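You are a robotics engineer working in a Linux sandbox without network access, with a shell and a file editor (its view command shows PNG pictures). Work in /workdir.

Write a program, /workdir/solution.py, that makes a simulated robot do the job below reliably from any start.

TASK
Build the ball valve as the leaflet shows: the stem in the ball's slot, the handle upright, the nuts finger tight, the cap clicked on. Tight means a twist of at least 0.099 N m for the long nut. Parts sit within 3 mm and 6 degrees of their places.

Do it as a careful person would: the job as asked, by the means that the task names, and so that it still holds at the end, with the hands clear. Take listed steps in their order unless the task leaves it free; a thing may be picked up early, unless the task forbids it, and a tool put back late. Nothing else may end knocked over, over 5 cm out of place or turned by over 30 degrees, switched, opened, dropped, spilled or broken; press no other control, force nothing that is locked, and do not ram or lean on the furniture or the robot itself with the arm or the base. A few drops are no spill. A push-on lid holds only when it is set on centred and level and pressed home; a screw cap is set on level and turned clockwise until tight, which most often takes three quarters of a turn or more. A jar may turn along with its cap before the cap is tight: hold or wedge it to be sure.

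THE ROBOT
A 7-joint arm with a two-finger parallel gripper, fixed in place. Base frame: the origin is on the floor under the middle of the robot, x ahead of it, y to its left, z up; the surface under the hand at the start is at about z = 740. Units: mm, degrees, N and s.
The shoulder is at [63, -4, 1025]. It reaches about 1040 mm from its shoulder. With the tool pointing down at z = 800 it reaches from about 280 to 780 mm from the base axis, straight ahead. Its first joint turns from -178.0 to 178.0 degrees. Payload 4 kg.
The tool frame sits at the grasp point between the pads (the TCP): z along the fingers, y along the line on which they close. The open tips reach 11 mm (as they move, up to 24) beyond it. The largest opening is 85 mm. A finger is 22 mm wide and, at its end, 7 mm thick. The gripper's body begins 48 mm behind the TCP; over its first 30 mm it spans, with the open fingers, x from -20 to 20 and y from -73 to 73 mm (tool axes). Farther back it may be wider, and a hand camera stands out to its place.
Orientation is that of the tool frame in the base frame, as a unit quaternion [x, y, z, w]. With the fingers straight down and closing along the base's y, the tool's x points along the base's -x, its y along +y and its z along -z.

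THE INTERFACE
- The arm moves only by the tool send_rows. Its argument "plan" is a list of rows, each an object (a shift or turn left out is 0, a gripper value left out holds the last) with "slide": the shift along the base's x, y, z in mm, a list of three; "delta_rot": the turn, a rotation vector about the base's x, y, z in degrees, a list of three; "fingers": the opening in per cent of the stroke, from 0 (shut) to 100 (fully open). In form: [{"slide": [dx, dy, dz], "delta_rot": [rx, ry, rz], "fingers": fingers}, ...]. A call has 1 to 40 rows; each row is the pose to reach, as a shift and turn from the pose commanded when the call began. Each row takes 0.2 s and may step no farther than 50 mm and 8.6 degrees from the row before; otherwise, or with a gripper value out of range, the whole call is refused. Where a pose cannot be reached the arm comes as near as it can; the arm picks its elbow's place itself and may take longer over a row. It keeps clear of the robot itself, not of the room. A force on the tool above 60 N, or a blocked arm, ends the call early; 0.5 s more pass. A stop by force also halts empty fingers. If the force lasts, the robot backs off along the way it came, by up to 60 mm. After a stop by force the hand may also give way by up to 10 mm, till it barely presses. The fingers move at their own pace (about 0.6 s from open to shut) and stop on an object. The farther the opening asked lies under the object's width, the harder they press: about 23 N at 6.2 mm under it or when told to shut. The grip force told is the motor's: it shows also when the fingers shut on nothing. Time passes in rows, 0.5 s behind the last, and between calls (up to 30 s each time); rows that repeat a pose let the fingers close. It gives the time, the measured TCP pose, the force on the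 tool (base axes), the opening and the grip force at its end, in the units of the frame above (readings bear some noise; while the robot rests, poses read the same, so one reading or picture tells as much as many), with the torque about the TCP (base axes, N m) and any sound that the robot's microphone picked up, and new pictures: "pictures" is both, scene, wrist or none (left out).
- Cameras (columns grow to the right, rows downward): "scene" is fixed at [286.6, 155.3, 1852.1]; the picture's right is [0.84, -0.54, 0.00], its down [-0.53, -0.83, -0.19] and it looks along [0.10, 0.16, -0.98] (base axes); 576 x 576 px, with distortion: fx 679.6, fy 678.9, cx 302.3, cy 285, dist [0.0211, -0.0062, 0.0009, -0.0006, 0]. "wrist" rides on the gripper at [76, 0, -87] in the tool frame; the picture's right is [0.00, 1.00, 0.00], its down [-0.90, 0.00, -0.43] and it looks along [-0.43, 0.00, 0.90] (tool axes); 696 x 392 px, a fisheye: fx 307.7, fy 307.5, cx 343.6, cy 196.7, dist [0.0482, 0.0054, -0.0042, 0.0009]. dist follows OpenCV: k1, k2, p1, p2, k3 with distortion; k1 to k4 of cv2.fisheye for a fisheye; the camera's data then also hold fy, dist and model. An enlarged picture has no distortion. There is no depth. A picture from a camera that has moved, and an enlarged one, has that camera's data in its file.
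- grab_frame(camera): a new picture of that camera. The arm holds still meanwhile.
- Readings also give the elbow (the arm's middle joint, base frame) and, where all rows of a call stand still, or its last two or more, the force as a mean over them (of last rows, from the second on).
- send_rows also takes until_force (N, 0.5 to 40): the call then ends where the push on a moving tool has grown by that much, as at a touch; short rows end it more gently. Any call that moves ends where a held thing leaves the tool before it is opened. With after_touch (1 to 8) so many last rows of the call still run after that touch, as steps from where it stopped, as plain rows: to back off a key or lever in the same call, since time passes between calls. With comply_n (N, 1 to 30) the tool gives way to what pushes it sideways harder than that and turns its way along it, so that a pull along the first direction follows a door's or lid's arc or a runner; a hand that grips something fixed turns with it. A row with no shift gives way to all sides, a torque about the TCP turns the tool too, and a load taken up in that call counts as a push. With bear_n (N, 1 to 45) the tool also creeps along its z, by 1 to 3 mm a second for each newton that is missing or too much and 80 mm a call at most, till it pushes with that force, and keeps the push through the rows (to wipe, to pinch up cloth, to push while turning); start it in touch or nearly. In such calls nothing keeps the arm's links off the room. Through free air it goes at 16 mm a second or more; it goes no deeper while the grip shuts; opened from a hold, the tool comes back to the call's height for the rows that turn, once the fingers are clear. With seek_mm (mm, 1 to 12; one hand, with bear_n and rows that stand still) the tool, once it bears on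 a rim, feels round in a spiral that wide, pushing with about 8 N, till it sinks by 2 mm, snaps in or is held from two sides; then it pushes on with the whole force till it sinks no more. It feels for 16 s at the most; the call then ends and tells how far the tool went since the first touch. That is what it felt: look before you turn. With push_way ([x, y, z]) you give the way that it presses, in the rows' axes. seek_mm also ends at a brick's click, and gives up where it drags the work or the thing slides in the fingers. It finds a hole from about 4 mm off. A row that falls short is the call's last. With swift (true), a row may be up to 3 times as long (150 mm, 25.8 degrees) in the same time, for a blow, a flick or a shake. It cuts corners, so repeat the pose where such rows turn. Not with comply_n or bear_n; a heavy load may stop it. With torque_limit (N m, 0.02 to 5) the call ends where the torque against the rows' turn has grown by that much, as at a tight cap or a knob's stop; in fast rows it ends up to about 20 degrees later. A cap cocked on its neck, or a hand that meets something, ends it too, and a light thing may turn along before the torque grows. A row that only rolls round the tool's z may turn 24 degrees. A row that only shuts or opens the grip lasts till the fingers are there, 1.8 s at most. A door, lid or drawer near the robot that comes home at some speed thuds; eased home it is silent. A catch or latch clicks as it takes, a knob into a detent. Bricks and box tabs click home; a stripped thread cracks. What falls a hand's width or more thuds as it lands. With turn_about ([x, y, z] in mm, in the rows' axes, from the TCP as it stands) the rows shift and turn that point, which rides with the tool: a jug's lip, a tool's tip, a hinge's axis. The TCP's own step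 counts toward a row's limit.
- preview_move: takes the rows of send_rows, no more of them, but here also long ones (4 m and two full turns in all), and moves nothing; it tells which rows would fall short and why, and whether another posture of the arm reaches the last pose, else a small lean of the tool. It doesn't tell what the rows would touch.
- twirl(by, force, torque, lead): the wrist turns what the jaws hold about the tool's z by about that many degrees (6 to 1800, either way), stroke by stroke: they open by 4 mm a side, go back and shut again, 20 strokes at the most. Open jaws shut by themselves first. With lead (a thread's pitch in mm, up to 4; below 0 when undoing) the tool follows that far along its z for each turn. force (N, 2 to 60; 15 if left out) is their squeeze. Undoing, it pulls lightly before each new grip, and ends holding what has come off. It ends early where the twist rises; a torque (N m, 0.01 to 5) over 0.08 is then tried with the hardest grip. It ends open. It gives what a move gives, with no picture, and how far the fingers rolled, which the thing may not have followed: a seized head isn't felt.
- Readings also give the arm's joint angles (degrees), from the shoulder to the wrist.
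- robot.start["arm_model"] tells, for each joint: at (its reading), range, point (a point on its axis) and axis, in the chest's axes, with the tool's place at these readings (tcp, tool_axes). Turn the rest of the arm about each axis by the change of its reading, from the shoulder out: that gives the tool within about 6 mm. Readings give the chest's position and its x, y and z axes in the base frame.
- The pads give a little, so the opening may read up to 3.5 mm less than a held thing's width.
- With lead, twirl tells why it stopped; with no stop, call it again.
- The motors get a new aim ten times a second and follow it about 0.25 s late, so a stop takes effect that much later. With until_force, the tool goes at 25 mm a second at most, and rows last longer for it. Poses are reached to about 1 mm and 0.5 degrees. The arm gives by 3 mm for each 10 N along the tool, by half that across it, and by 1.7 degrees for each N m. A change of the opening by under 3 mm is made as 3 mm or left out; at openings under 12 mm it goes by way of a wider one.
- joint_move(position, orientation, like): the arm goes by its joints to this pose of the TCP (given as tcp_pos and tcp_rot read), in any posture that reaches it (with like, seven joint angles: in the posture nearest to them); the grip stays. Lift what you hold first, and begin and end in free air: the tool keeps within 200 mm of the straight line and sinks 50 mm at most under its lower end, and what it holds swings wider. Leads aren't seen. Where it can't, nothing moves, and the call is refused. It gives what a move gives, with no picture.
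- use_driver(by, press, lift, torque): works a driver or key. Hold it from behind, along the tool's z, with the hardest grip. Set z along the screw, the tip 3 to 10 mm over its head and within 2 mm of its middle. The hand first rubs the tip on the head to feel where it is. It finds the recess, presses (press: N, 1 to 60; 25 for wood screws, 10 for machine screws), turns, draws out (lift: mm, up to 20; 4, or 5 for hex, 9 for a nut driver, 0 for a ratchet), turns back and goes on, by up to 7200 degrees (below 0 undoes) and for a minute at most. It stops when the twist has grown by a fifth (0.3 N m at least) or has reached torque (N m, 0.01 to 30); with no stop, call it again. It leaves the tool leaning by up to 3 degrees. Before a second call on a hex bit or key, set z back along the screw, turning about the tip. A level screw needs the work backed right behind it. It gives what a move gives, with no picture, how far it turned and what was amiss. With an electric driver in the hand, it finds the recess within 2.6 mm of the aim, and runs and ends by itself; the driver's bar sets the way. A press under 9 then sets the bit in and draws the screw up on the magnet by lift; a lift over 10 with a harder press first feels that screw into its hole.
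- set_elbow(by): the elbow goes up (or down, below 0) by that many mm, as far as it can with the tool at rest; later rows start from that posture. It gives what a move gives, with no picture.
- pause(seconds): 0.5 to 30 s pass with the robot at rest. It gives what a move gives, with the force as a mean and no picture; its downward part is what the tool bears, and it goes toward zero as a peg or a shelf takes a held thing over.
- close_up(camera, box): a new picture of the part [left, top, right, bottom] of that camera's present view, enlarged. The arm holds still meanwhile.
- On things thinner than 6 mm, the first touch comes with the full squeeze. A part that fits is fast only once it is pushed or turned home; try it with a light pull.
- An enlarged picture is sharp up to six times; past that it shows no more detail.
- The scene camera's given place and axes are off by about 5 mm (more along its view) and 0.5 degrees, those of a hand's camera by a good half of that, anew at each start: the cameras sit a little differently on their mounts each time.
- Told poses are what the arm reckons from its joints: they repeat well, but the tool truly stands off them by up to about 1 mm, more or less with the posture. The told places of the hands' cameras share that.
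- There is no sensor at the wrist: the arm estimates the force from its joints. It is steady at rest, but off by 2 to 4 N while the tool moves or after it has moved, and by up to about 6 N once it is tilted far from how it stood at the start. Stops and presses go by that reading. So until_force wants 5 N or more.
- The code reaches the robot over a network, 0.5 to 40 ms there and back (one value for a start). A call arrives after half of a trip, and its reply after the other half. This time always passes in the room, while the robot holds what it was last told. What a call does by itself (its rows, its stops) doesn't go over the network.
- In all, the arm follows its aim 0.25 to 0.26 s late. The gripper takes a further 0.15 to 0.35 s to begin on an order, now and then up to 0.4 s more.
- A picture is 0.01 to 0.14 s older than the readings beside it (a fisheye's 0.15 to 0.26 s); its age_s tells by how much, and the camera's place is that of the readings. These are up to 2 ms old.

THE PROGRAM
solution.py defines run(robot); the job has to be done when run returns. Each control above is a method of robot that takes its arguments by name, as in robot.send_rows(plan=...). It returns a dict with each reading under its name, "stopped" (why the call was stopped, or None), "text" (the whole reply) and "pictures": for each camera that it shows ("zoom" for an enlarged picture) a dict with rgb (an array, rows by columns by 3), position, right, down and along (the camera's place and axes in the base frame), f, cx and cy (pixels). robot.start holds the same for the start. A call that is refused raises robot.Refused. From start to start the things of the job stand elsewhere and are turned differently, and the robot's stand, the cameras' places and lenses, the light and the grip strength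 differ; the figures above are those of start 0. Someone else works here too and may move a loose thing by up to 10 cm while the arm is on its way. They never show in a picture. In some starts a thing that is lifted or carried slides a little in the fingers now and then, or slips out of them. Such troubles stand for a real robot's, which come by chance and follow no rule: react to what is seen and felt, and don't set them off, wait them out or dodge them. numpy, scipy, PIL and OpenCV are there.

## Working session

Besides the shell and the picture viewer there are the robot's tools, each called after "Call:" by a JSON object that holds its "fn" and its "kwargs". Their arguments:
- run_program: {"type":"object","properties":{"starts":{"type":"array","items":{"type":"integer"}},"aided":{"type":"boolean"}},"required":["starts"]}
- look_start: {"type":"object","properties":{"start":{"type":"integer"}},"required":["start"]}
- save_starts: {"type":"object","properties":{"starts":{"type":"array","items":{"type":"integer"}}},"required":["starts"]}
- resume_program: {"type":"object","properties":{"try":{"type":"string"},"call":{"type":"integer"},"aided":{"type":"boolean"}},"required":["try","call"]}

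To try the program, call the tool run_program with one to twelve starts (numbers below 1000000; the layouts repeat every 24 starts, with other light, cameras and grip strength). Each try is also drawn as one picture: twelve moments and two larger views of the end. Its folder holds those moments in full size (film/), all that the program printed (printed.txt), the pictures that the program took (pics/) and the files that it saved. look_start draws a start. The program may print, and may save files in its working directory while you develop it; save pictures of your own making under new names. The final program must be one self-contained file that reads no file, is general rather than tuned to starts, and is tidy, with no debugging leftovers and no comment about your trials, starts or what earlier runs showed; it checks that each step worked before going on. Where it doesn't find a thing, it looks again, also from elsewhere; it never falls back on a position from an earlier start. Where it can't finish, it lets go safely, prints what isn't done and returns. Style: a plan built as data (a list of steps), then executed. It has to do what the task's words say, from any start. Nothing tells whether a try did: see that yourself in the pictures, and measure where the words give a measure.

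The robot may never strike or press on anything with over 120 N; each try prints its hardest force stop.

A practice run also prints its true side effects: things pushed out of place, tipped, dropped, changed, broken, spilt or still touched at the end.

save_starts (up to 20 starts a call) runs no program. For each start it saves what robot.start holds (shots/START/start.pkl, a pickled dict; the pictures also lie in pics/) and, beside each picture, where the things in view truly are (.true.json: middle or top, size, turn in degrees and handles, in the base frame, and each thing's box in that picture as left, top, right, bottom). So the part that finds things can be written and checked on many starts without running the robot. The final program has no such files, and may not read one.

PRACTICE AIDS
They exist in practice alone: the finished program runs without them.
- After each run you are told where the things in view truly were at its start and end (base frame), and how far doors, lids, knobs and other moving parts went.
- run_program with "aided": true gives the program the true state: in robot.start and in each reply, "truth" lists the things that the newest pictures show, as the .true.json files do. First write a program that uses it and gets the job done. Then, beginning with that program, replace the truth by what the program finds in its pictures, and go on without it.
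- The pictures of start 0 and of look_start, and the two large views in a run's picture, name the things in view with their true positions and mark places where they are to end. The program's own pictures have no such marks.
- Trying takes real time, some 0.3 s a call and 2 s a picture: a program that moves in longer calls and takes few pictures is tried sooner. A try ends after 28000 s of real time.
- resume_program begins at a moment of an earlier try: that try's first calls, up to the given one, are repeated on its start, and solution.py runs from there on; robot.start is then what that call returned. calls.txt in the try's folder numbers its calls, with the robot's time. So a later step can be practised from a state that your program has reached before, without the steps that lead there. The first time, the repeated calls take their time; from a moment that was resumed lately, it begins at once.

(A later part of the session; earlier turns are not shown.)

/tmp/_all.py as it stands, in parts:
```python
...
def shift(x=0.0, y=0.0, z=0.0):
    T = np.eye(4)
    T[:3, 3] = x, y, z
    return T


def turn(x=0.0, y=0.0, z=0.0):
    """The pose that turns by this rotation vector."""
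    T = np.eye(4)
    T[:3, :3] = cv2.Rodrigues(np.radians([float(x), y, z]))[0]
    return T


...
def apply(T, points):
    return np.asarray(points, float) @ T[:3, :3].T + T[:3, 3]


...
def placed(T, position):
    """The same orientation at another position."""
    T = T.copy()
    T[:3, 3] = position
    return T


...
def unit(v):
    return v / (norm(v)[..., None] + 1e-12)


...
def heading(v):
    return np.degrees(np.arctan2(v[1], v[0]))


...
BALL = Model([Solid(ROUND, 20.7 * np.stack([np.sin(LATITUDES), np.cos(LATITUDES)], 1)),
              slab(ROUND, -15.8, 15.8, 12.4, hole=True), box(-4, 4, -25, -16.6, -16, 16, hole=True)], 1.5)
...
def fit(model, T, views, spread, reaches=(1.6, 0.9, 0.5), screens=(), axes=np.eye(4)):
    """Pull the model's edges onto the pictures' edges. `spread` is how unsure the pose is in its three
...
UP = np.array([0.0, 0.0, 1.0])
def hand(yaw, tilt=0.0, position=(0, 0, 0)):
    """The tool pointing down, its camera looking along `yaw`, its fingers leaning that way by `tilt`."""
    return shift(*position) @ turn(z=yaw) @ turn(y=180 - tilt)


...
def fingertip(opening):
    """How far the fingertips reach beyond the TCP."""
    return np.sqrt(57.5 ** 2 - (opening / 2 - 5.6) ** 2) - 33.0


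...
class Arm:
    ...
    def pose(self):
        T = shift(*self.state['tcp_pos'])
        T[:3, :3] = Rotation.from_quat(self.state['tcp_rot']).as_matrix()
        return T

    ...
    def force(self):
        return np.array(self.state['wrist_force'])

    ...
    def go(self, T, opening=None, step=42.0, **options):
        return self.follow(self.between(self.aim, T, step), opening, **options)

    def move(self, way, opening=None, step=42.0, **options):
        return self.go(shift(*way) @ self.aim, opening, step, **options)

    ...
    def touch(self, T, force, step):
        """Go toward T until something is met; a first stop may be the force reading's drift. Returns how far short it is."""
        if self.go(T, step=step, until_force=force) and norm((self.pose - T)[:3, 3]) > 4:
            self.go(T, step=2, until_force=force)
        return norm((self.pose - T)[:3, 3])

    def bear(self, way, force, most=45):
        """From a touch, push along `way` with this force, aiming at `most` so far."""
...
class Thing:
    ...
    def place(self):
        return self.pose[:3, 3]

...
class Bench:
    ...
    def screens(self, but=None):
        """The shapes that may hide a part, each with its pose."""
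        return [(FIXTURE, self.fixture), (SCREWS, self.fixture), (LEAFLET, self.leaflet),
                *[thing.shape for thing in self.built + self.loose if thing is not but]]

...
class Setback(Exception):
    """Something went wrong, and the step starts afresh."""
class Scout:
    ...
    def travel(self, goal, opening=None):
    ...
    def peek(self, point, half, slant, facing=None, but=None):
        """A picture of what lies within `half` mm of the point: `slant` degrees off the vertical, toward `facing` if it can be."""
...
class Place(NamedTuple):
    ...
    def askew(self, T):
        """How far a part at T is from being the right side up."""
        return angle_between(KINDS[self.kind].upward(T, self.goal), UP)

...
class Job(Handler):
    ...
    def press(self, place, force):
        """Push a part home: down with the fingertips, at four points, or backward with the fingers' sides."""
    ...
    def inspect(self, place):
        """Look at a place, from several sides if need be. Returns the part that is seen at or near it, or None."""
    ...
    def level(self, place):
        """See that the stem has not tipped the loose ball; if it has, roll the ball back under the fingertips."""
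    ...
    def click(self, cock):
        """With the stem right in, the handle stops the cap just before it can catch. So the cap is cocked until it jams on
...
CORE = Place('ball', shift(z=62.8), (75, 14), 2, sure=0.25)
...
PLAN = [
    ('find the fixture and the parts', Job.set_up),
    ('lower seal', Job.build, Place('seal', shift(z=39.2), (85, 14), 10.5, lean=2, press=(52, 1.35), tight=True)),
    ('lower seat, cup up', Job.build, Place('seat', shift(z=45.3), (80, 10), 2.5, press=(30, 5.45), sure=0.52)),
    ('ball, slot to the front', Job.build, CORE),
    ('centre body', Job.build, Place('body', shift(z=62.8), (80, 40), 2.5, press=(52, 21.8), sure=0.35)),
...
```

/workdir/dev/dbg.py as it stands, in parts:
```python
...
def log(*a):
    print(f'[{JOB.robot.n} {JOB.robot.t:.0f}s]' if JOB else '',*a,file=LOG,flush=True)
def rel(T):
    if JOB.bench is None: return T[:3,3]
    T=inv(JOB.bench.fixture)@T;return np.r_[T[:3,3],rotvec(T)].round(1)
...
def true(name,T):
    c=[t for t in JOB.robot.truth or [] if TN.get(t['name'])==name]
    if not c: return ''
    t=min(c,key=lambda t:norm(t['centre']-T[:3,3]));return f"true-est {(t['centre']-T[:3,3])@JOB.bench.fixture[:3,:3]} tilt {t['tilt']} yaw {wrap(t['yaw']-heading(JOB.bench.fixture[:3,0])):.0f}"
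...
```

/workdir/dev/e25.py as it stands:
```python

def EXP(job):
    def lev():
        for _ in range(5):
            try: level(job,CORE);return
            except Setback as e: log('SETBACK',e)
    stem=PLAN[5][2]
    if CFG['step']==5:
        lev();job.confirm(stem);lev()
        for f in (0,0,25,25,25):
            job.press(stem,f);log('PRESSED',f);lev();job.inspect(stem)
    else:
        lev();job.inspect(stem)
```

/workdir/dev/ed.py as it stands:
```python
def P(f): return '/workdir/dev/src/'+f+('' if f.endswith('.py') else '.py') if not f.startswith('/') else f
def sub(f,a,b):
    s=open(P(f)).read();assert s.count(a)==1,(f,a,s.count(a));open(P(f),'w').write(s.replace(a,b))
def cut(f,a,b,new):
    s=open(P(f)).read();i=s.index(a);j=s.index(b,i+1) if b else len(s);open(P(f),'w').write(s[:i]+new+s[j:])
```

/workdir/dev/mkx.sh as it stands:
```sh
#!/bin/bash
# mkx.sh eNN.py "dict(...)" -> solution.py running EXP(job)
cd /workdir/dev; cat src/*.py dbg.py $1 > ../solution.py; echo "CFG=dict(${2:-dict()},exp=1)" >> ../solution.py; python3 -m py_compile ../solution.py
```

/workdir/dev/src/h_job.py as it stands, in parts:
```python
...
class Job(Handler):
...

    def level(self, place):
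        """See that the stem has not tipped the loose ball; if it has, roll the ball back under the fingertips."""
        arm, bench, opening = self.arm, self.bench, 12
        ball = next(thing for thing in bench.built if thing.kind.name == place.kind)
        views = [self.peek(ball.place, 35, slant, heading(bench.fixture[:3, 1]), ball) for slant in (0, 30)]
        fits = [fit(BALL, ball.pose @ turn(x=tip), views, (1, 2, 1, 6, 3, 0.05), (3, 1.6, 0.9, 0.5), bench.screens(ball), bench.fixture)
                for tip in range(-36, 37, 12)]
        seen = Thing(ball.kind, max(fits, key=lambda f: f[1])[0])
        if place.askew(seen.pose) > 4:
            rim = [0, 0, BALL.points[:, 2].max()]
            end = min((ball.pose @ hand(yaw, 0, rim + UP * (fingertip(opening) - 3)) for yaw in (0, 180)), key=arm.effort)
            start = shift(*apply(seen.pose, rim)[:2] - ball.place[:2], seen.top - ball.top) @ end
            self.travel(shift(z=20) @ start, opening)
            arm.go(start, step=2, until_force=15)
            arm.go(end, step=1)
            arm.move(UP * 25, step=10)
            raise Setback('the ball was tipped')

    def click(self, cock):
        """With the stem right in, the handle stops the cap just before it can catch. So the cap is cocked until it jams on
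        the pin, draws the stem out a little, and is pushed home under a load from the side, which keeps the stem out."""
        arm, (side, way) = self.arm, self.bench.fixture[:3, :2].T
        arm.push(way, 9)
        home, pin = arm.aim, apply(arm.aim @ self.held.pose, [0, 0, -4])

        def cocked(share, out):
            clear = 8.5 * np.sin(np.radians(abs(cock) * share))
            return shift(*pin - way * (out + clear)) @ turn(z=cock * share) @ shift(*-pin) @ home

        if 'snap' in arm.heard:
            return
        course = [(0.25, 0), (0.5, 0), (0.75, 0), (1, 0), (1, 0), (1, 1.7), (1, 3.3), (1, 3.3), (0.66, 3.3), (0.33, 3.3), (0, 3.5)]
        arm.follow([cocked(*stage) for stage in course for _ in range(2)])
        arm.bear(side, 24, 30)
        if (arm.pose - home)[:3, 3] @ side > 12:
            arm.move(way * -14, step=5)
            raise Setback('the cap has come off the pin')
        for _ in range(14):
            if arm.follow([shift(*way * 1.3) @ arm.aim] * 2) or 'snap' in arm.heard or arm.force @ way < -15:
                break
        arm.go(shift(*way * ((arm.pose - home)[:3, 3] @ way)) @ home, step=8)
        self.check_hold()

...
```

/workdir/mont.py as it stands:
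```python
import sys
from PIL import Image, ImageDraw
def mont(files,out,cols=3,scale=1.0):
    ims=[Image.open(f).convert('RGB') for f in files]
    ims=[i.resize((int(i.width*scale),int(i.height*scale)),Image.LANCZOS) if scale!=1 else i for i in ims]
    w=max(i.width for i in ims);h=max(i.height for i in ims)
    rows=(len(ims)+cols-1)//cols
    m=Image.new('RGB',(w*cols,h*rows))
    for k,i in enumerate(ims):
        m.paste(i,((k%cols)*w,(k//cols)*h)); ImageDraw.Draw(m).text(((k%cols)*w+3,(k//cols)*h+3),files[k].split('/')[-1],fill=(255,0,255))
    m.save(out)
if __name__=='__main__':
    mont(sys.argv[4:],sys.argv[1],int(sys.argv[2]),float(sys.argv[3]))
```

Call:
{"fn": "resume_program", "kwargs": {"try": "057_start124", "call": 253, "aided": true}}

```text
start 124: the program ran to its end; ended at 556 s after 59 calls; force stops 0; side effects: none; picture: runs/062_start124/film.png
truly, at the start (base frame, mm): body seal middle [248.0, 639.0, 755.0], turned -49.0 degrees; body seal middle [191.0, 692.0, 755.0], turned -45.0 degrees; ball seat middle [221.0, 300.0, 746.0], turned -59.0 degrees; ball seat middle [193.0, 568.0, 745.0], turned -73.0 degrees; slotted ball middle [251.0, 409.0, 756.0], turned 147.0 degrees; centre body middle [348.0, 588.0, 763.0], turned 28.0 degrees; upper valve end middle [132.0, 464.0, 755.0], turned -89.0 degrees; stud washer middle [466.0, 368.0, 747.0], turned -26.0 degrees; stud washer middle [502.0, 332.0, 747.0], turned -53.0 degrees; stud washer middle [559.0, 332.0, 755.0], turned -45.0 degrees; stud washer middle [595.0, 296.0, 755.0], turned -48.0 degrees; valve stem middle [366.0, 285.0, 752.0], turned -45.0 degrees; gland ring middle [406.0, 252.0, 757.0], turned -45.0 degrees; wing handle middle [443.0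, 215.0, 781.0], turned -45.0 degrees; long nut middle [668.0, 256.0, 746.0], turned 31.0 degrees; long nut middle [542.0, 289.0, 752.0], turned 160.0 degrees
truly, at the end (base frame, mm): body seal middle [329.0, 471.0, 779.0], turned -24.0 degrees; body seal middle [191.0, 692.0, 755.0], turned -45.0 degrees; ball seat middle [329.0, 471.0, 786.0], turned -54.0 degrees; ball seat middle [193.0, 568.0, 745.0], turned -73.0 degrees; slotted ball middle [330.0, 471.0, 803.0], turned -44.0 degrees; centre body middle [326.0, 468.0, 804.0], turned -45.0 degrees; upper valve end middle [132.0, 464.0, 755.0], turned -89.0 degrees; stud washer middle [466.0, 368.0, 747.0], turned -26.0 degrees; stud washer middle [502.0, 332.0, 747.0], turned -53.0 degrees; stud washer middle [559.0, 332.0, 755.0], turned -45.0 degrees; stud washer middle [595.0, 296.0, 755.0], turned -48.0 degrees; valve stem middle [297.0, 439.0, 802.0], turned -45.0 degrees; gland ring middle [406.0, 252.0, 757.0], turned -45.0 degrees; wing handle middle [443.0, 215.0, 781.0], turned -45.0 degrees; long nut middle [668.0, 256.0, 746.0], turned 31.0 degrees; long nut middle [542.0, 289.0, 752.0], turned 160.0 degrees
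```

```bash
cd /workdir/dev; ./mkx.sh e25.py "{'from':57,'step':5}"; cut -c1-260 ../runs/061_start124/log.txt | head -40
```

```text
cut: ../runs/061_start124/log.txt: No such file or directory
```

Call:
{"fn": "resume_program", "kwargs": {"try": "057_start124", "call": 239, "aided": true}}

```text
start 124: the program ran to its end; ended at 905 s after 220 calls; force stops 0; side effects: none; picture: runs/063_start124/film.png
truly, at the start (base frame, mm): body seal middle [248.0, 639.0, 755.0], turned -49.0 degrees; body seal middle [191.0, 692.0, 755.0], turned -45.0 degrees; ball seat middle [221.0, 300.0, 746.0], turned -59.0 degrees; ball seat middle [193.0, 568.0, 745.0], turned -73.0 degrees; slotted ball middle [251.0, 409.0, 756.0], turned 147.0 degrees; centre body middle [348.0, 588.0, 763.0], turned 28.0 degrees; upper valve end middle [132.0, 464.0, 755.0], turned -89.0 degrees; stud washer middle [466.0, 368.0, 747.0], turned -26.0 degrees; stud washer middle [502.0, 332.0, 747.0], turned -53.0 degrees; stud washer middle [559.0, 332.0, 755.0], turned -45.0 degrees; stud washer middle [595.0, 296.0, 755.0], turned -48.0 degrees; valve stem middle [366.0, 285.0, 752.0], turned -45.0 degrees; gland ring middle [406.0, 252.0, 757.0], turned -45.0 degrees; wing handle middle [443.0, 215.0, 781.0], turned -45.0 degrees; long nut middle [668.0, 256.0, 746.0], turned 31.0 degrees; long nut middle [542.0, 289.0, 752.0], turned 160.0 degrees
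truly, at the end (base frame, mm): body seal middle [329.0, 471.0, 779.0], turned -24.0 degrees; body seal middle [191.0, 692.0, 755.0], turned -45.0 degrees; ball seat middle [329.0, 471.0, 786.0], turned -53.0 degrees; ball seat middle [193.0, 568.0, 745.0], turned -73.0 degrees; slotted ball middle [330.0, 472.0, 803.0], turned -45.0 degrees; centre body middle [326.0, 468.0, 804.0], turned -45.0 degrees; upper valve end middle [132.0, 464.0, 755.0], turned -89.0 degrees; stud washer middle [466.0, 368.0, 747.0], turned -26.0 degrees; stud washer middle [502.0, 332.0, 747.0], turned -53.0 degrees; stud washer middle [559.0, 332.0, 755.0], turned -45.0 degrees; stud washer middle [595.0, 296.0, 755.0], turned -48.0 degrees; valve stem middle [298.0, 439.0, 802.0], turned -45.0 degrees; gland ring middle [406.0, 252.0, 757.0], turned -45.0 degrees; wing handle middle [443.0, 215.0, 781.0], turned -45.0 degrees; long nut middle [668.0, 256.0, 746.0], turned 31.0 degrees; long nut middle [542.0, 289.0, 752.0], turned 160.0 degrees
```

```bash
cd /workdir; cat dev/src/*.py > solution.py; cut -c1-260 runs/062_start124/log.txt | head -70
```

```text
[264 453s]  level [-0.   1.7 64.5 19.8 -0.2  0. ] [0.41, 0.46, 0.48, 0.49, 0.64, 0.65, 0.44] [-43, -25, -11, 7, 20, 20, 29] true-est [ 0.94  0.49 -1.63] tilt 13 yaw -0 s000 s001
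[264 453s] SETBACK the ball was tipped
[275 477s]  level [ 0.   1.3 64.8 12.9  0.3 -0. ] [0.41, 0.47, 0.52, 0.52, 0.67, 0.63, 0.43] [-33, -18, -12, 2, 13, 13, 40] true-est [ 0.87  0.91 -1.98] tilt 13 yaw 1 s002 s003
[275 477s] SETBACK the ball was tipped
[286 501s]  level [-0.1  1.1 64.6 12.9  0.4 -0. ] [0.49, 0.53, 0.53, 0.54, 0.69, 0.69, 0.51] [-33, -13, -12, 2, 13, 13, 46] true-est [ 1.02  1.15 -1.71] tilt 13 yaw 1 s004 s005
[286 501s] SETBACK the ball was tipped
[297 525s]  level [-0.1  1.3 64.6 13.   0.4 -0.1] [0.48, 0.53, 0.54, 0.54, 0.7, 0.7, 0.43] [-33, -13, -12, 2, 13, 13, 39] true-est [ 1.04  0.98 -1.77] tilt 13 yaw 1 s006 s007
[297 525s] SETBACK the ball was tipped
[308 548s]  level [-0.3  1.2 64.2 12.9  0.4 -0. ] [0.4, 0.5, 0.53, 0.54, 0.68, 0.68, 0.44] [-33, -18, -12, 4, 13, 13, 39] true-est [ 1.16  1.03 -1.38] tilt 13 yaw 1 s008 s009
[308 548s] SETBACK the ball was tipped
[312 556s]  inspect stem True [0.74] coat [0. 0.] [ 0.   0.1 -0.1  0.2  0.9 -0.3] true-est [ 0.05  1.47 -0.97] tilt 90 yaw -0 s010
```

```bash
cd /workdir; cut -c1-230 runs/063_start124/log.txt | grep -v SETBACK | head -50; python3 mont.py /tmp/a.png 3 0.7 runs/062_start124/s00[0-3].jpg runs/063_start124/s00[01].jpg
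```

```text
[247 416s]  level [-0.8 -0.7 65.3 -0.   0.  -0. ] [0.45, 0.49, 0.6, 0.66, 0.66, 0.45, 0.44] [-34, -14, -4, 0, 0, 10, 50] true-est [ 0.95  2.23 -2.45] tilt 0 yaw -0 s000 s001
[251 433s]  inspect stem True [0.73] coat [0.44 0.88] [-0.1 -2.2 -0.   1.7  0.7  0. ] true-est [-0.67 -0.65 -0.97] tilt 93 yaw -1 s002
[258 446s]  level [-0.7 -0.9 65.7 -0.1 -0.1  0. ] [0.44, 0.5, 0.58, 0.61, 0.64, 0.43, 0.46] [-27, -12, -5, -2, 0, 12, 50] true-est [ 0.9   2.46 -2.87] tilt 0 yaw -0 s003 s004
[261 451s] PRESSED 0
[269 469s]  level [-0.5 -1.  65.6 -0.2 -0.2  0. ] [0.45, 0.48, 0.57, 0.61, 0.67, 0.48, 0.46] [-35, -16, -5, -2, 0, 11, 50] true-est [ 0.71  2.54 -2.73] tilt 0 yaw -0 s005 s006
[273 486s]  inspect stem True [0.73] coat [0.01 1.  ] [-0.3 -0.9  0.1  0.3  0.9 -0.4] true-est [-0.66  0.77 -0.97] tilt 90 yaw -1 s007
[277 498s] PRESSED 0
[285 516s]  level [-0.7 -0.8 65.7 -0.1 -0.1  0. ] [0.49, 0.48, 0.58, 0.6, 0.66, 0.47, 0.45] [-38, -13, -5, -3, 0, 12, 50] true-est [ 0.89  2.35 -2.84] tilt 0 yaw -0 s008 s009
[289 533s]  inspect stem True [0.74] coat [0.01 1.  ] [-0.1 -0.8 -0.   0.4  0.9 -0.4] true-est [-0.66  0.77 -0.97] tilt 90 yaw -1 s010
[296 549s]   push from [  0.  -81.8  81.2] [(4.7, 6), (5.1, 16), (5.3, 20), (5.5, 24)]
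[298 551s] PRESSED 25
[310 578s]  level [-0.2  0.9 64.3 14.1 -0.4  0. ] [0.49, 0.47, 0.5, 0.56, 0.65, 0.65, 0.42] [-34, -19, -12, 10, 14, 14, 38] true-est [ 0.43  0.64 -1.48] tilt 2 yaw -1 s011 s012
[317 592s]  level [-0.4  0.7 64.7  1.9  0.2 -0. ] [0.46, 0.52, 0.55, 0.71, 0.71, 0.45, 0.49] [-28, -9, -3, 2, 2, 28, 48] true-est [ 0.62  0.84 -1.88] tilt 2 yaw -1 s013 s014
[321 610s]  inspect stem True [0.77] coat [0. 0.] [ 0.1 -0.3 -0.1  0.6  0.6  0. ] true-est [ 0.05  1.47 -0.97] tilt 90 yaw -0 s015
[328 625s]   push from [ -0.2 -81.4  81.7] [(4.0, 4), (4.5, 14), (4.7, 21), (5.0, 24)]
[330 627s] PRESSED 25
[342 654s]  level [-0.1  0.8 64.8 15.6  0.4 -0. ] [0.48, 0.48, 0.49, 0.52, 0.69, 0.69, 0.47] [-35, -20, -12, 11, 16, 16, 43] true-est [ 1.02  1.46 -1.96] tilt 13 yaw -0 s016 s017
[353 678s]  level [-0.2  1.3 64.4 13.1  0.3 -0. ] [0.46, 0.45, 0.52, 0.54, 0.68, 0.68, 0.44] [-33, -21, -12, 3, 13, 13, 39] true-est [ 0.43  1.63 -1.59] tilt 13 yaw -0 s018 s019
[364 702s]  level [-0.3  1.3 64.3 13.   0.4 -0. ] [0.42, 0.48, 0.53, 0.55, 0.68, 0.68, 0.44] [-33, -20, -12, 4, 13, 13, 38] true-est [ 0.49  1.62 -1.45] tilt 13 yaw -0 s020 s021
[375 726s]  level [-0.4  1.3 64.8 13.   0.3 -0. ] [0.4, 0.49, 0.51, 0.53, 0.68, 0.61, 0.43] [-34, -15, -12, 4, 13, 14, 39] true-est [ 0.56  1.67 -1.94] tilt 13 yaw -0 s022 s023
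[386 750s]  level [-0.3  1.2 64.5 13.1  0.3 -0.1] [0.46, 0.47, 0.49, 0.54, 0.66, 0.66, 0.43] [-33, -19, -12, 4, 13, 13, 39] true-est [ 0.45  1.75 -1.64] tilt 13 yaw -0 s024 s025
[390 758s]  inspect stem True [0.75] coat [0. 0.] [ 0.1 -0.1 -0.1  0.6  0.8  0.1] true-est [ 0.05  1.47 -0.97] tilt 90 yaw -0 s026
[397 773s]   push from [ -0.3 -81.8  81. ] [(4.7, 4), (5.1, 14), (5.4, 22), (5.4, 23)]
[399 775s] PRESSED 25
[411 802s]  level [-0.2  1.3 64.7 13.1  1.  -0.1] [0.39, 0.46, 0.5, 0.53, 0.67, 0.66, 0.43] [-38, -20, -12, 4, 13, 13, 39] true-est [ 1.12  0.89 -1.87] tilt 13 yaw -0 s027 s028
[422 826s]  level [-0.2  1.3 65.  13.2  0.4 -0.1] [0.49, 0.5, 0.53, 0.51, 0.7, 0.7, 0.43] [-33, -15, -12, 4, 13, 13, 39] true-est [ 0.43  1.68 -2.13] tilt 13 yaw -0 s029 s030
[433 850s]  level [-0.3  1.5 64.6 13.   0.2 -0. ] [0.38, 0.44, 0.49, 0.51, 0.64, 0.57, 0.44] [-38, -18, -12, 2, 13, 15, 39] true-est [ 0.48  1.48 -1.81] tilt 13 yaw -0 s031 s032
[444 873s]  level [-0.2  1.3 64.2 13.1  0.4 -0.1] [0.42, 0.48, 0.5, 0.54, 0.67, 0.67, 0.44] [-32, -19, -13, 4, 13, 13, 39] true-est [ 0.4   1.64 -1.36] tilt 13 yaw -0 s033 s034
[455 897s]  level [-0.3  1.1 64.5 12.9  0.3 -0. ] [0.46, 0.48, 0.48, 0.54, 0.67, 0.67, 0.46] [-33, -14, -12, 4, 13, 13, 38] true-est [ 0.49  1.84 -1.67] tilt 13 yaw -0 s035 s036
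[459 905s]  inspect stem True [0.72] coat [0. 0.] [ 0.1  0.5 -0.1  0.6  0.7  0.1] true-est [ 0.76  2.18 -0.97] tilt 90 yaw -0 s037
```

View /tmp/a.png

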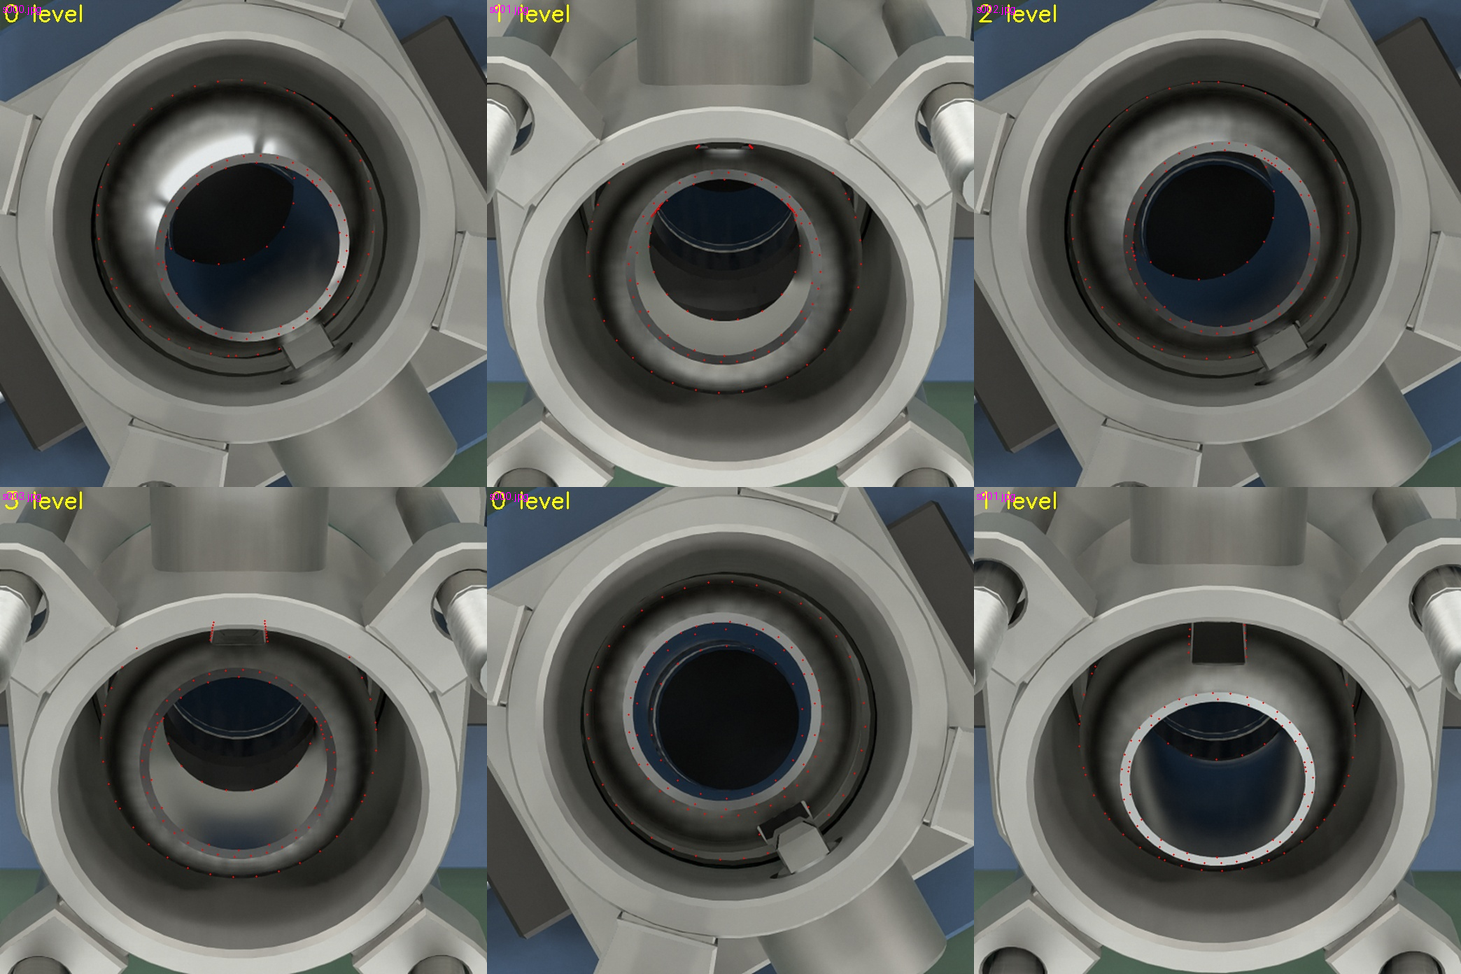

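```bash
cd /workdir/dev; cat > e26.py <<'E'

def EXP(job):
    arm,bench=job.arm,job.bench;F=bench.fixture;stem=PLAN[5][2]
    ball=next(t for t in bench.built if t.kind.name=='ball')
    def see():
        views=[job.peek(ball.place,35,slant,heading(F[:3,1]),ball) for slant in (0,30)]
        fits=[fit(BALL,ball.pose@turn(x=tip),views,(1,2,1,6,3,0.05),(3,1.6,0.9,0.5),bench.screens(ball),F) for tip in range(-36,37,12)]
        T=max(fits,key=lambda f:f[1])[0];log(' SEE',rel(T),true('ball',T));return Thing(ball.kind,T)
    def roll(seen,force,more,opening=12):
        rim=[0,0,15.8]
        end=min((ball.pose@hand(yaw,0,rim+UP*(fingertip(opening)-3)) for yaw in (0,180)),key=arm.effort)
        start=shift(*apply(seen.pose,rim)[:2]-ball.place[:2],seen.top-ball.top)@end
        job.travel(shift(z=20)@start,opening)
        arm.go(shift(z=-3)@start,step=2,until_force=6);arm.bear(-UP,force)
        way=(apply(placed(ball.pose,seen.place),rim)-apply(seen.pose,rim))*[1,1,0]*more-UP*(seen.top-seen.place[2]-15.8);tr=[]
        for _ in range(4):
            arm.move(way/4,step=1);tr.append(f"{rel(arm.pose)[1]},{rel(arm.pose)[2]-fingertip(opening):.1f} F{(arm.force@F[:3,:3])[1:].round().astype(int).tolist()}")
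        log('ROLL',force,more,' | '.join(tr));arm.move(UP*25,step=10)
    for force,more in((14,1),(14,1.5),(8,1.5),(25,1),(25,1.5),(14,2)):
        seen=see()
        for _ in range(3):
            if CORE.askew(seen.pose)>8: break
            job.press(stem,25);seen=see()
        for _ in range(2):
            if CORE.askew(seen.pose)<4: break
            roll(seen,force,more);seen=see()
E
./mkx.sh e26.py "{'from':57,'step':6}"
```

```text
(no output)
```

Call:
{"fn": "resume_program", "kwargs": {"try": "057_start124", "call": 253, "aided": true}}

```text
start 124: the program ran to its end; ended at 860 s after 232 calls; force stops 0; side effects: none; picture: runs/064_start124/film.png
truly, at the start (base frame, mm): body seal middle [248.0, 639.0, 755.0], turned -49.0 degrees; body seal middle [191.0, 692.0, 755.0], turned -45.0 degrees; ball seat middle [221.0, 300.0, 746.0], turned -59.0 degrees; ball seat middle [193.0, 568.0, 745.0], turned -73.0 degrees; slotted ball middle [251.0, 409.0, 756.0], turned 147.0 degrees; centre body middle [348.0, 588.0, 763.0], turned 28.0 degrees; upper valve end middle [132.0, 464.0, 755.0], turned -89.0 degrees; stud washer middle [466.0, 368.0, 747.0], turned -26.0 degrees; stud washer middle [502.0, 332.0, 747.0], turned -53.0 degrees; stud washer middle [559.0, 332.0, 755.0], turned -45.0 degrees; stud washer middle [595.0, 296.0, 755.0], turned -48.0 degrees; valve stem middle [366.0, 285.0, 752.0], turned -45.0 degrees; gland ring middle [406.0, 252.0, 757.0], turned -45.0 degrees; wing handle middle [443.0, 215.0, 781.0], turned -45.0 degrees; long nut middle [668.0, 256.0, 746.0], turned 31.0 degrees; long nut middle [542.0, 289.0, 752.0], turned 160.0 degrees
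truly, at the end (base frame, mm): body seal middle [329.0, 471.0, 779.0], turned -24.0 degrees; body seal middle [191.0, 692.0, 755.0], turned -45.0 degrees; ball seat middle [329.0, 470.0, 786.0], turned -56.0 degrees; ball seat middle [193.0, 568.0, 745.0], turned -73.0 degrees; slotted ball middle [329.0, 470.0, 803.0], turned -56.0 degrees; centre body middle [326.0, 467.0, 804.0], turned -45.0 degrees; upper valve end middle [132.0, 464.0, 755.0], turned -89.0 degrees; stud washer middle [466.0, 368.0, 747.0], turned -26.0 degrees; stud washer middle [502.0, 332.0, 747.0], turned -53.0 degrees; stud washer middle [559.0, 332.0, 755.0], turned -45.0 degrees; stud washer middle [595.0, 296.0, 755.0], turned -48.0 degrees; valve stem middle [291.0, 432.0, 802.0], turned -46.0 degrees; gland ring middle [406.0, 252.0, 757.0], turned -45.0 degrees; wing handle middle [443.0, 215.0, 781.0], turned -45.0 degrees; long nut middle [668.0, 256.0, 746.0], turned 31.0 degrees; long nut middle [542.0, 289.0, 752.0], turned 160.0 degrees
```

```bash
cd /workdir; cat dev/src/*.py > solution.py; d=$(ls -d runs/* | tail -1); echo $d; cut -c1-200 $d/log.txt | head -90
```

```text
runs/064_start124
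[260 443s]  SEE [-0.2  1.7 64.8 19.9  0.1 -0. ] true-est [ 0.36  1.26 -0.96] tilt 20 yaw -0
[262 450s]   guarded STOP off [0.3 0.6 3. ] F [-1.27 -0.28  0.6 ]
[265 453s]   push from [  0.1  -3.1 105.7] [(0.7, 8), (0.8, 10), (0.9, 12)]
[269 457s] ROLL 14 1 0.1,79.8 F[2, 13] | 2.2,79.2 F[2, 13] | 4.2,78.6 F[3, 12] | 3.8,74.6 F[1, 10]
[277 473s]  SEE [-0.5  0.4 64.  17.7 -0.6  0.1] true-est [ 0.73  1.12 -0.18] tilt 18 yaw -2
[280 481s]   push from [  0.   -2.9 105.2] [(0.3, 12)]
[284 484s] ROLL 14 1 -1.1,80.4 F[0, 12] | 1.0,80.4 F[0, 13] | 2.5,79.7 F[1, 13] | 3.9,79.3 F[1, 13]
[292 500s]  SEE [-0.5  0.9 64.7 13.   0.2 -0. ] true-est [ 0.68  0.63 -1.85] tilt 13 yaw -1
[300 518s]  SEE [-0.3  1.  64.4 12.9  0.2 -0. ] true-est [ 0.52  0.53 -1.58] tilt 13 yaw -1
[302 524s]   guarded STOP off [0.3 0.3 4. ] F [0.64 0.35 1.8 ]
[304 526s]   push from [  0.   -2.2 105.3] [(0.3, 10), (0.2, 12)]
[308 530s] ROLL 14 1.5 1.4,80.2 F[1, 13] | 2.1,80.0 F[1, 13] | 4.1,79.4 F[1, 12] | 5.8,78.9 F[2, 11]
[316 546s]  SEE [-0.7  1.  64.7 12.8  0.4 -0. ] true-est [ 0.14  1.27 -1.82] tilt 13 yaw 1
[318 553s]   guarded STOP off [-0.4  0.1  3.9] F [0.36 1.34 1.1 ]
[320 555s]   push from [ -0.9  -2.4 105.4] [(0.3, 9), (0.5, 11)]
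[324 558s] ROLL 14 1.5 1.0,80.1 F[0, 10] | 2.4,79.7 F[0, 11] | 3.6,79.4 F[1, 12] | 5.9,78.5 F[2, 12]
[332 575s]  SEE [-0.5  0.9 64.3 12.6  0.5 -0.1] true-est [ 0.71  0.59 -1.47] tilt 13 yaw 2
[340 593s]  SEE [-0.6  0.9 64.5 12.6  0.4 -0. ] true-est [ 0.84  0.59 -1.66] tilt 13 yaw 2
[342 600s]   guarded STOP off [0.6 0.5 4.1] F [-0.56 -0.56  3.2 ]
[344 601s]   push from [  0.   -1.9 105.4] [(0.1, 4), (0.2, 7)]
[348 605s] ROLL 8 1.5 -1.5,80.7 F[-1, 7] | 0.7,80.3 F[-1, 8] | 1.7,80.2 F[-1, 9] | 3.7,79.6 F[0, 9]
[356 620s]  SEE [-0.4  0.9 64.1 12.3  0.5  0. ] true-est [ 0.56  0.6  -1.21] tilt 12 yaw 2
[358 628s]   guarded STOP off [-0.7  0.6  4.6] F [-0.56  0.71  0.8 ]
[359 628s]   push from [ -1.   -1.8 105.4] [(0.1, 6)]
[363 632s] ROLL 8 1.5 -1.2,80.6 F[0, 8] | 0.5,80.5 F[0, 7] | 2.5,80.0 F[-1, 8] | 3.6,79.5 F[-1, 8]
[371 648s]  SEE [-0.4  1.1 64.6 11.5  0.  -0. ] true-est [ 0.57  0.46 -1.79] tilt 11 yaw 2
[379 666s]  SEE [-0.4  0.9 64.4 11.5 -0.   0. ] true-est [ 0.6   0.66 -1.52] tilt 11 yaw 2
[381 672s]   guarded STOP off [0.  0.9 4.4] F [ 0.36 -0.07  7.4 ]
[387 679s]   push from [ -0.4  -1.4 105.3] [(0.4, 11), (1.3, 16), (1.9, 19), (7.4, 15), (7.4, 22), (7.5, 23)]
[388 680s]    ! send_rows stopped in row 1: the held thing left the tool; the commanded pose is now the measured one J 
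[391 682s] ROLL 25 1 5.1,75.7 F[-1, 7] | 5.0,76.5 F[-3, 9] | 5.1,76.5 F[-5, 11] | 7.8,75.6 F[-1, 9]
[400 699s]  SEE [-0.4 -0.2 64.7 -2.9 -0.6 -0. ] true-est [ 0.6   1.75 -1.85] tilt 0 yaw -0
[408 717s]  SEE [-0.2 -0.1 64.3 -2.  -1.  -0. ] true-est [ 0.43  1.63 -1.5 ] tilt 0 yaw -0
[414 725s]   push from [ -0.3 -81.8  80.8] [(1.1, 8), (4.9, 12), (5.3, 21), (5.4, 24)]
[424 745s]  SEE [-0.1  1.1 64.8 20.2 -0.4  0. ] true-est [ 0.33  1.87 -0.97] tilt 20 yaw -2
[426 752s]   guarded STOP off [-0.5  0.5  3. ] F [ 0.42 -0.85  1.8 ]
[432 758s]    ! send_rows stopped in row 1: the held thing left the tool; the commanded pose is now the measured one J 
[432 758s]   push from [ -0.8  -3.9 105.7] [(0.9, 8), (1.8, 16), (2.6, 19), (3.4, 20), (6.2, 21), (4.6, 4)]
[436 765s] ROLL 25 1.5 1.0,76.6 F[0, 6] | 2.2,74.9 F[-1, 6] | 4.7,75.0 F[-3, 7] | 6.7,72.8 F[-2, 6]
[444 781s]  SEE [  0.7   0.8  62.3 -41.3  -0.8  -0.3] true-est [0.16 0.02 1.51] tilt 26 yaw -11
[446 788s]   guarded STOP off [0.3 0.2 6.3] F [ 0.   -0.28  1.5 ]
[449 791s]   push from [  0.8  11.4 107.8] [(0.2, 11), (0.3, 19), (0.4, 24)]
[453 798s] ROLL 25 1.5 9.4,82.4 F[-3, 24] | 8.4,77.0 F[3, 17] | 8.4,76.9 F[10, 14] | 6.3,77.7 F[12, 16]
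[454 799s]    ! send_rows stopped in row 3: the held thing left the tool; the commanded pose is now the measured one J 
[461 814s]  SEE [  0.6  -0.5  64.   -5.6 -15.   -1.6] true-est [ 0.31  1.29 -0.15] tilt 17 yaw -8
[469 831s]  SEE [  0.5  -0.7  64.6  -5.8 -14.8  -1.6] true-est [ 0.37  1.56 -0.8 ] tilt 17 yaw -8
[471 838s]   guarded STOP off [0.3 0.1 4.4] F [-0.42  0.71  1.8 ]
[473 840s]   push from [ -3.2   1.  106.4] [(0.2, 8), (0.3, 13)]
[477 844s] ROLL 14 2 1.0,81.3 F[-2, 13] | 0.5,78.2 F[0, 9] | 0.3,78.2 F[1, 10] | -0.3,78.4 F[0, 10]
[485 860s]  SEE [ 0.7 -0.2 63.5  0.5 -0.1  0. ] true-est [ 0.21  0.98 -0.62] tilt 0 yaw -11
```

```bash
cd /workdir/dev; cat > /tmp/e.py <<'E'
from ed import *
cut('h_job',"    def level(self, place):","    def click(self, cock):",'''    def level(self, place):
        """See that the stem has not tipped the loose ball; if it has, roll the ball back with one finger in its bore."""
        arm, bench, opening, play = self.arm, self.bench, 40, 2
        ball = next(thing for thing in bench.built if thing.kind.name == place.kind)
        views = [self.peek(ball.place, 35, slant, heading(bench.fixture[:3, 1]), ball) for slant in (0, 30)]
        seen, _ = max((fit(BALL, ball.pose @ turn(x=tip), views, (1, 2, 1, 6, 3, 0.05), (3, 1.6, 0.9, 0.5), bench.screens(ball),
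                           bench.fixture) for tip in range(-36, 37, 12)), key=lambda f: f[1])
        if place.askew(seen) > 4:
            middle, mouth = placed(ball.pose, np.r_[seen[:2, 3], ball.place[2]]), seen[:3, 2] * [13, 13, 0]
            T = min((middle @ hand(yaw, 0, (0, opening / 2 + 3.75, 10 + fingertip(opening))) for yaw in (0, 180)), key=arm.effort)
            self.travel(shift(*mouth + UP * 25) @ T, opening)
            if arm.touch(shift(*mouth) @ T, 8, 2) < 3:
                arm.go(shift(*-unit(mouth) * play) @ T, step=1, until_force=12)
                arm.go(T, step=1)
            arm.move(UP * 25, step=5)
            raise Setback('the ball was tipped')

''')
E
PYTHONPATH=.:$PYTHONPATH python3 /tmp/e.py
cat > e25.py <<'E'

def EXP(job):
    def lev():
        for _ in range(4):
            try: level(job,CORE);return
            except Setback as e: log('SETBACK',e)
    stem=PLAN[5][2]
    lev();job.inspect(stem)
    for f in (25,25,25,25):
        job.press(stem,f);log('PRESSED',f);lev();job.inspect(stem)
E
./mkx.sh e25.py "{'from':57,'step':6}"
```

```text
(no output)
```

Call:
{"fn": "resume_program", "kwargs": {"try": "057_start124", "call": 253, "aided": true}}

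```text
start 124: the program ran to its end; ended at 745 s after 135 calls; force stops 0; side effects: none; picture: runs/065_start124/film.png
truly, at the start (base frame, mm): body seal middle [248.0, 639.0, 755.0], turned -49.0 degrees; body seal middle [191.0, 692.0, 755.0], turned -45.0 degrees; ball seat middle [221.0, 300.0, 746.0], turned -59.0 degrees; ball seat middle [193.0, 568.0, 745.0], turned -73.0 degrees; slotted ball middle [251.0, 409.0, 756.0], turned 147.0 degrees; centre body middle [348.0, 588.0, 763.0], turned 28.0 degrees; upper valve end middle [132.0, 464.0, 755.0], turned -89.0 degrees; stud washer middle [466.0, 368.0, 747.0], turned -26.0 degrees; stud washer middle [502.0, 332.0, 747.0], turned -53.0 degrees; stud washer middle [559.0, 332.0, 755.0], turned -45.0 degrees; stud washer middle [595.0, 296.0, 755.0], turned -48.0 degrees; valve stem middle [366.0, 285.0, 752.0], turned -45.0 degrees; gland ring middle [406.0, 252.0, 757.0], turned -45.0 degrees; wing handle middle [443.0, 215.0, 781.0], turned -45.0 degrees; long nut middle [668.0, 256.0, 746.0], turned 31.0 degrees; long nut middle [542.0, 289.0, 752.0], turned 160.0 degrees
truly, at the end (base frame, mm): body seal middle [329.0, 471.0, 780.0], turned -24.0 degrees; body seal middle [191.0, 692.0, 755.0], turned -45.0 degrees; ball seat middle [329.0, 471.0, 786.0], turned -52.0 degrees; ball seat middle [193.0, 568.0, 745.0], turned -73.0 degrees; slotted ball middle [329.0, 471.0, 803.0], turned -68.0 degrees; centre body middle [326.0, 468.0, 804.0], turned -45.0 degrees; upper valve end middle [132.0, 464.0, 755.0], turned -89.0 degrees; stud washer middle [466.0, 368.0, 747.0], turned -26.0 degrees; stud washer middle [502.0, 332.0, 747.0], turned -53.0 degrees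; stud washer middle [559.0, 332.0, 755.0], turned -45.0 degrees; stud washer middle [595.0, 296.0, 755.0], turned -48.0 degrees; valve stem middle [295.0, 436.0, 802.0], turned -45.0 degrees; gland ring middle [406.0, 252.0, 757.0], turned -45.0 degrees; wing handle middle [443.0, 215.0, 781.0], turned -45.0 degrees; long nut middle [668.0, 256.0, 746.0], turned 31.0 degrees; long nut middle [542.0, 289.0, 752.0], turned 160.0 degrees
```

```bash
cd /workdir; cat dev/src/*.py > solution.py; d=$(ls -d runs/* | tail -1); echo $d; cut -c1-220 $d/log.txt | sed 's/\[0\.[0-9, .]*\] \[[-0-9, ]*\]//' | grep -v SETBACK | head -70
```

```text
runs/065_start124
[265 455s]  level [-0.2  1.8 64.2 19.9  0.1 -0. ]  true-est [-0.3   0.44 -0.4 ] tilt 20 yaw -1 s000 s001
[277 481s]  level [-0.4  0.9 64.8 19.5  1.8 -0.4]  true-est [ 0.57  2.05 -0.97] tilt 16 yaw -2 s002 s003
[289 508s]  level [-0.7  1.5 64.6 15.5  2.3 -0.5]  true-est [ 0.23  0.75 -1.81] tilt 8 yaw -11 s004 s005
[301 533s]  level [-0.7  0.7 64.5  7.3  3.  -0.3]  true-est [ 0.21  0.1  -1.62] tilt 0 yaw -18 s006 s007
[305 542s]  inspect stem False [0.74] coat [0.04 0.73] [ 0.3 -4.  -0.2  2.8 -0.8  0.8] true-est [ 0.03 -2.77 -0.97] tilt 93 yaw 1 s008
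[308 553s]   guarded STOP off [ 0.  -4.2 -0.8] F [ 0.28 -0.71  0.6 ]
[312 557s]   push from [  0.  -85.5  80.2] [(3.8, 4), (4.3, 15), (4.7, 21), (4.7, 23)]
[314 559s] PRESSED 25
[322 577s]  level [-0.1 -1.  65.3 -0.2 -0.3  0. ]  true-est [ 0.29  2.5  -2.48] tilt 0 yaw -20 s009 s010
[326 594s]  inspect stem False [0.74] coat [0.05 0.74] [ 0.3 -3.7 -0.2  2.5 -0.7  0.6] true-est [ 0.03 -2.77 -0.97] tilt 93 yaw -0 s011
[329 606s]   guarded STOP off [-0.2 -4.7  0.4] F [-0.57 -1.41  1.4 ]
[333 610s]   push from [ -0.2 -86.   81.4] [(4.4, 4), (4.6, 13), (5.0, 21), (5.4, 23)]
[335 612s] PRESSED 25
[343 630s]  level [-0.2 -0.7 65.3 -0.3 -0.1  0. ]  true-est [ 0.37  2.26 -2.47] tilt 0 yaw -22 s012 s013
[347 647s]  inspect stem False [0.72] coat [0.05 0.75] [ 0.2 -3.7 -0.1  2.5 -0.9  0.7] true-est [ 0.03 -2.77 -0.97] tilt 93 yaw -0 s014
[353 662s]   push from [ -0.1 -83.   80.8] [(2.1, 11), (2.4, 20), (2.5, 23)]
[355 664s] PRESSED 25
[363 682s]  level [-0.2  0.5 63.8  0.2 -0.   0. ]  true-est [ 0.34  1.04 -0.92] tilt 0 yaw -23 s015 s016
[367 699s]  inspect stem False [0.75] coat [0.05 0.78] [ 0.3 -3.8 -0.2  1.7 -0.3  0.4] true-est [ 0.03 -2.77 -0.97] tilt 92 yaw -0 s017
[370 711s]   guarded STOP off [ 0.5 -4.7 -0.1] F [-0.78 -0.92  0.6 ]
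[374 715s]   push from [  0.5 -86.   80.9] [(4.7, 4), (5.1, 14), (5.4, 19), (5.4, 23)]
[376 717s] PRESSED 25
[384 735s]  level [ 0.1  0.3 63.8  0.1 -0.1  0. ]  true-est [ 0.11  1.2  -0.93] tilt 0 yaw -23 s018 s019
[388 745s]  inspect stem False [0.76] coat [0.05 0.74] [ 0.2 -3.6 -0.1  1.2 -0.2  0.2] true-est [ 0.74 -2.07 -0.97] tilt 91 yaw -0 s020
```

```bash
cd /workdir/dev; cat > /tmp/e.py <<'E'
from ed import *
cut('h_job',"    def level(self, place):","    def click(self, cock):",'''    def level(self, place):
        """See that the stem has not tipped the loose ball; if it has, roll the ball back with one finger in its bore."""
        arm, bench, opening = self.arm, self.bench, 40
        ball = next(thing for thing in bench.built if thing.kind.name == place.kind)
        views = [self.peek(ball.place, 35, slant, heading(bench.fixture[:3, 1]), ball) for slant in (0, 30)]
        seen, _ = max((fit(BALL, ball.pose @ turn(x=tip), views, (1, 2, 1, 6, 3, 4), (3, 1.6, 0.9, 0.5), bench.screens(ball),
                           bench.fixture) for tip in range(-36, 37, 12)), key=lambda f: f[1])
        if place.askew(seen) > 4:
            middle, mouth = placed(ball.pose, np.r_[seen[:2, 3], ball.place[2]]), seen[:3, 2] * [16, 16, 0]
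            T = min((middle @ hand(yaw, 0, (opening / 2 + 3.75, 0, 13 + fingertip(opening))) for yaw in (90, 270)), key=arm.effort)
            start = shift(*mouth + unit(mouth)) @ T
            self.travel(shift(z=25) @ start, opening)
            arm.touch(start, 8, 2)
            arm.go(shift(*-unit(mouth)) @ T, step=1)
            arm.move(UP * 25, step=5)
            raise Setback('the ball was tipped')

''')
E
PYTHONPATH=.:$PYTHONPATH python3 /tmp/e.py
./mkx.sh e25.py "{'from':57,'step':6}"
```

```text
(no output)
```

Call:
{"fn": "resume_program", "kwargs": {"try": "057_start124", "call": 253, "aided": true}}

```text
start 124: the program ran to its end; ended at 1063 s after 294 calls; force stops 0; side effects: none; picture: runs/066_start124/film.png
truly, at the start (base frame, mm): body seal middle [248.0, 639.0, 755.0], turned -49.0 degrees; body seal middle [191.0, 692.0, 755.0], turned -45.0 degrees; ball seat middle [221.0, 300.0, 746.0], turned -59.0 degrees; ball seat middle [193.0, 568.0, 745.0], turned -73.0 degrees; slotted ball middle [251.0, 409.0, 756.0], turned 147.0 degrees; centre body middle [348.0, 588.0, 763.0], turned 28.0 degrees; upper valve end middle [132.0, 464.0, 755.0], turned -89.0 degrees; stud washer middle [466.0, 368.0, 747.0], turned -26.0 degrees; stud washer middle [502.0, 332.0, 747.0], turned -53.0 degrees; stud washer middle [559.0, 332.0, 755.0], turned -45.0 degrees; stud washer middle [595.0, 296.0, 755.0], turned -48.0 degrees; valve stem middle [366.0, 285.0, 752.0], turned -45.0 degrees; gland ring middle [406.0, 252.0, 757.0], turned -45.0 degrees; wing handle middle [443.0, 215.0, 781.0], turned -45.0 degrees; long nut middle [668.0, 256.0, 746.0], turned 31.0 degrees; long nut middle [542.0, 289.0, 752.0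], turned 160.0 degrees
truly, at the end (base frame, mm): body seal middle [329.0, 471.0, 779.0], turned -24.0 degrees; body seal middle [191.0, 692.0, 755.0], turned -45.0 degrees; ball seat middle [329.0, 470.0, 786.0], turned -52.0 degrees; ball seat middle [193.0, 568.0, 745.0], turned -73.0 degrees; slotted ball middle [329.0, 470.0, 804.0], turned -44.0 degrees; centre body middle [326.0, 468.0, 804.0], turned -45.0 degrees; upper valve end middle [132.0, 464.0, 755.0], turned -89.0 degrees; stud washer middle [466.0, 368.0, 747.0], turned -26.0 degrees; stud washer middle [502.0, 332.0, 747.0], turned -53.0 degrees; stud washer middle [559.0, 332.0, 755.0], turned -45.0 degrees; stud washer middle [595.0, 296.0, 755.0], turned -48.0 degrees; valve stem middle [295.0, 437.0, 802.0], turned -45.0 degrees; gland ring middle [406.0, 252.0, 757.0], turned -45.0 degrees; wing handle middle [443.0, 215.0, 781.0], turned -45.0 degrees; long nut middle [668.0, 256.0, 746.0], turned 31.0 degrees; long nut middle [542.0, 289.0, 752.0], turned 160.0 degrees
```

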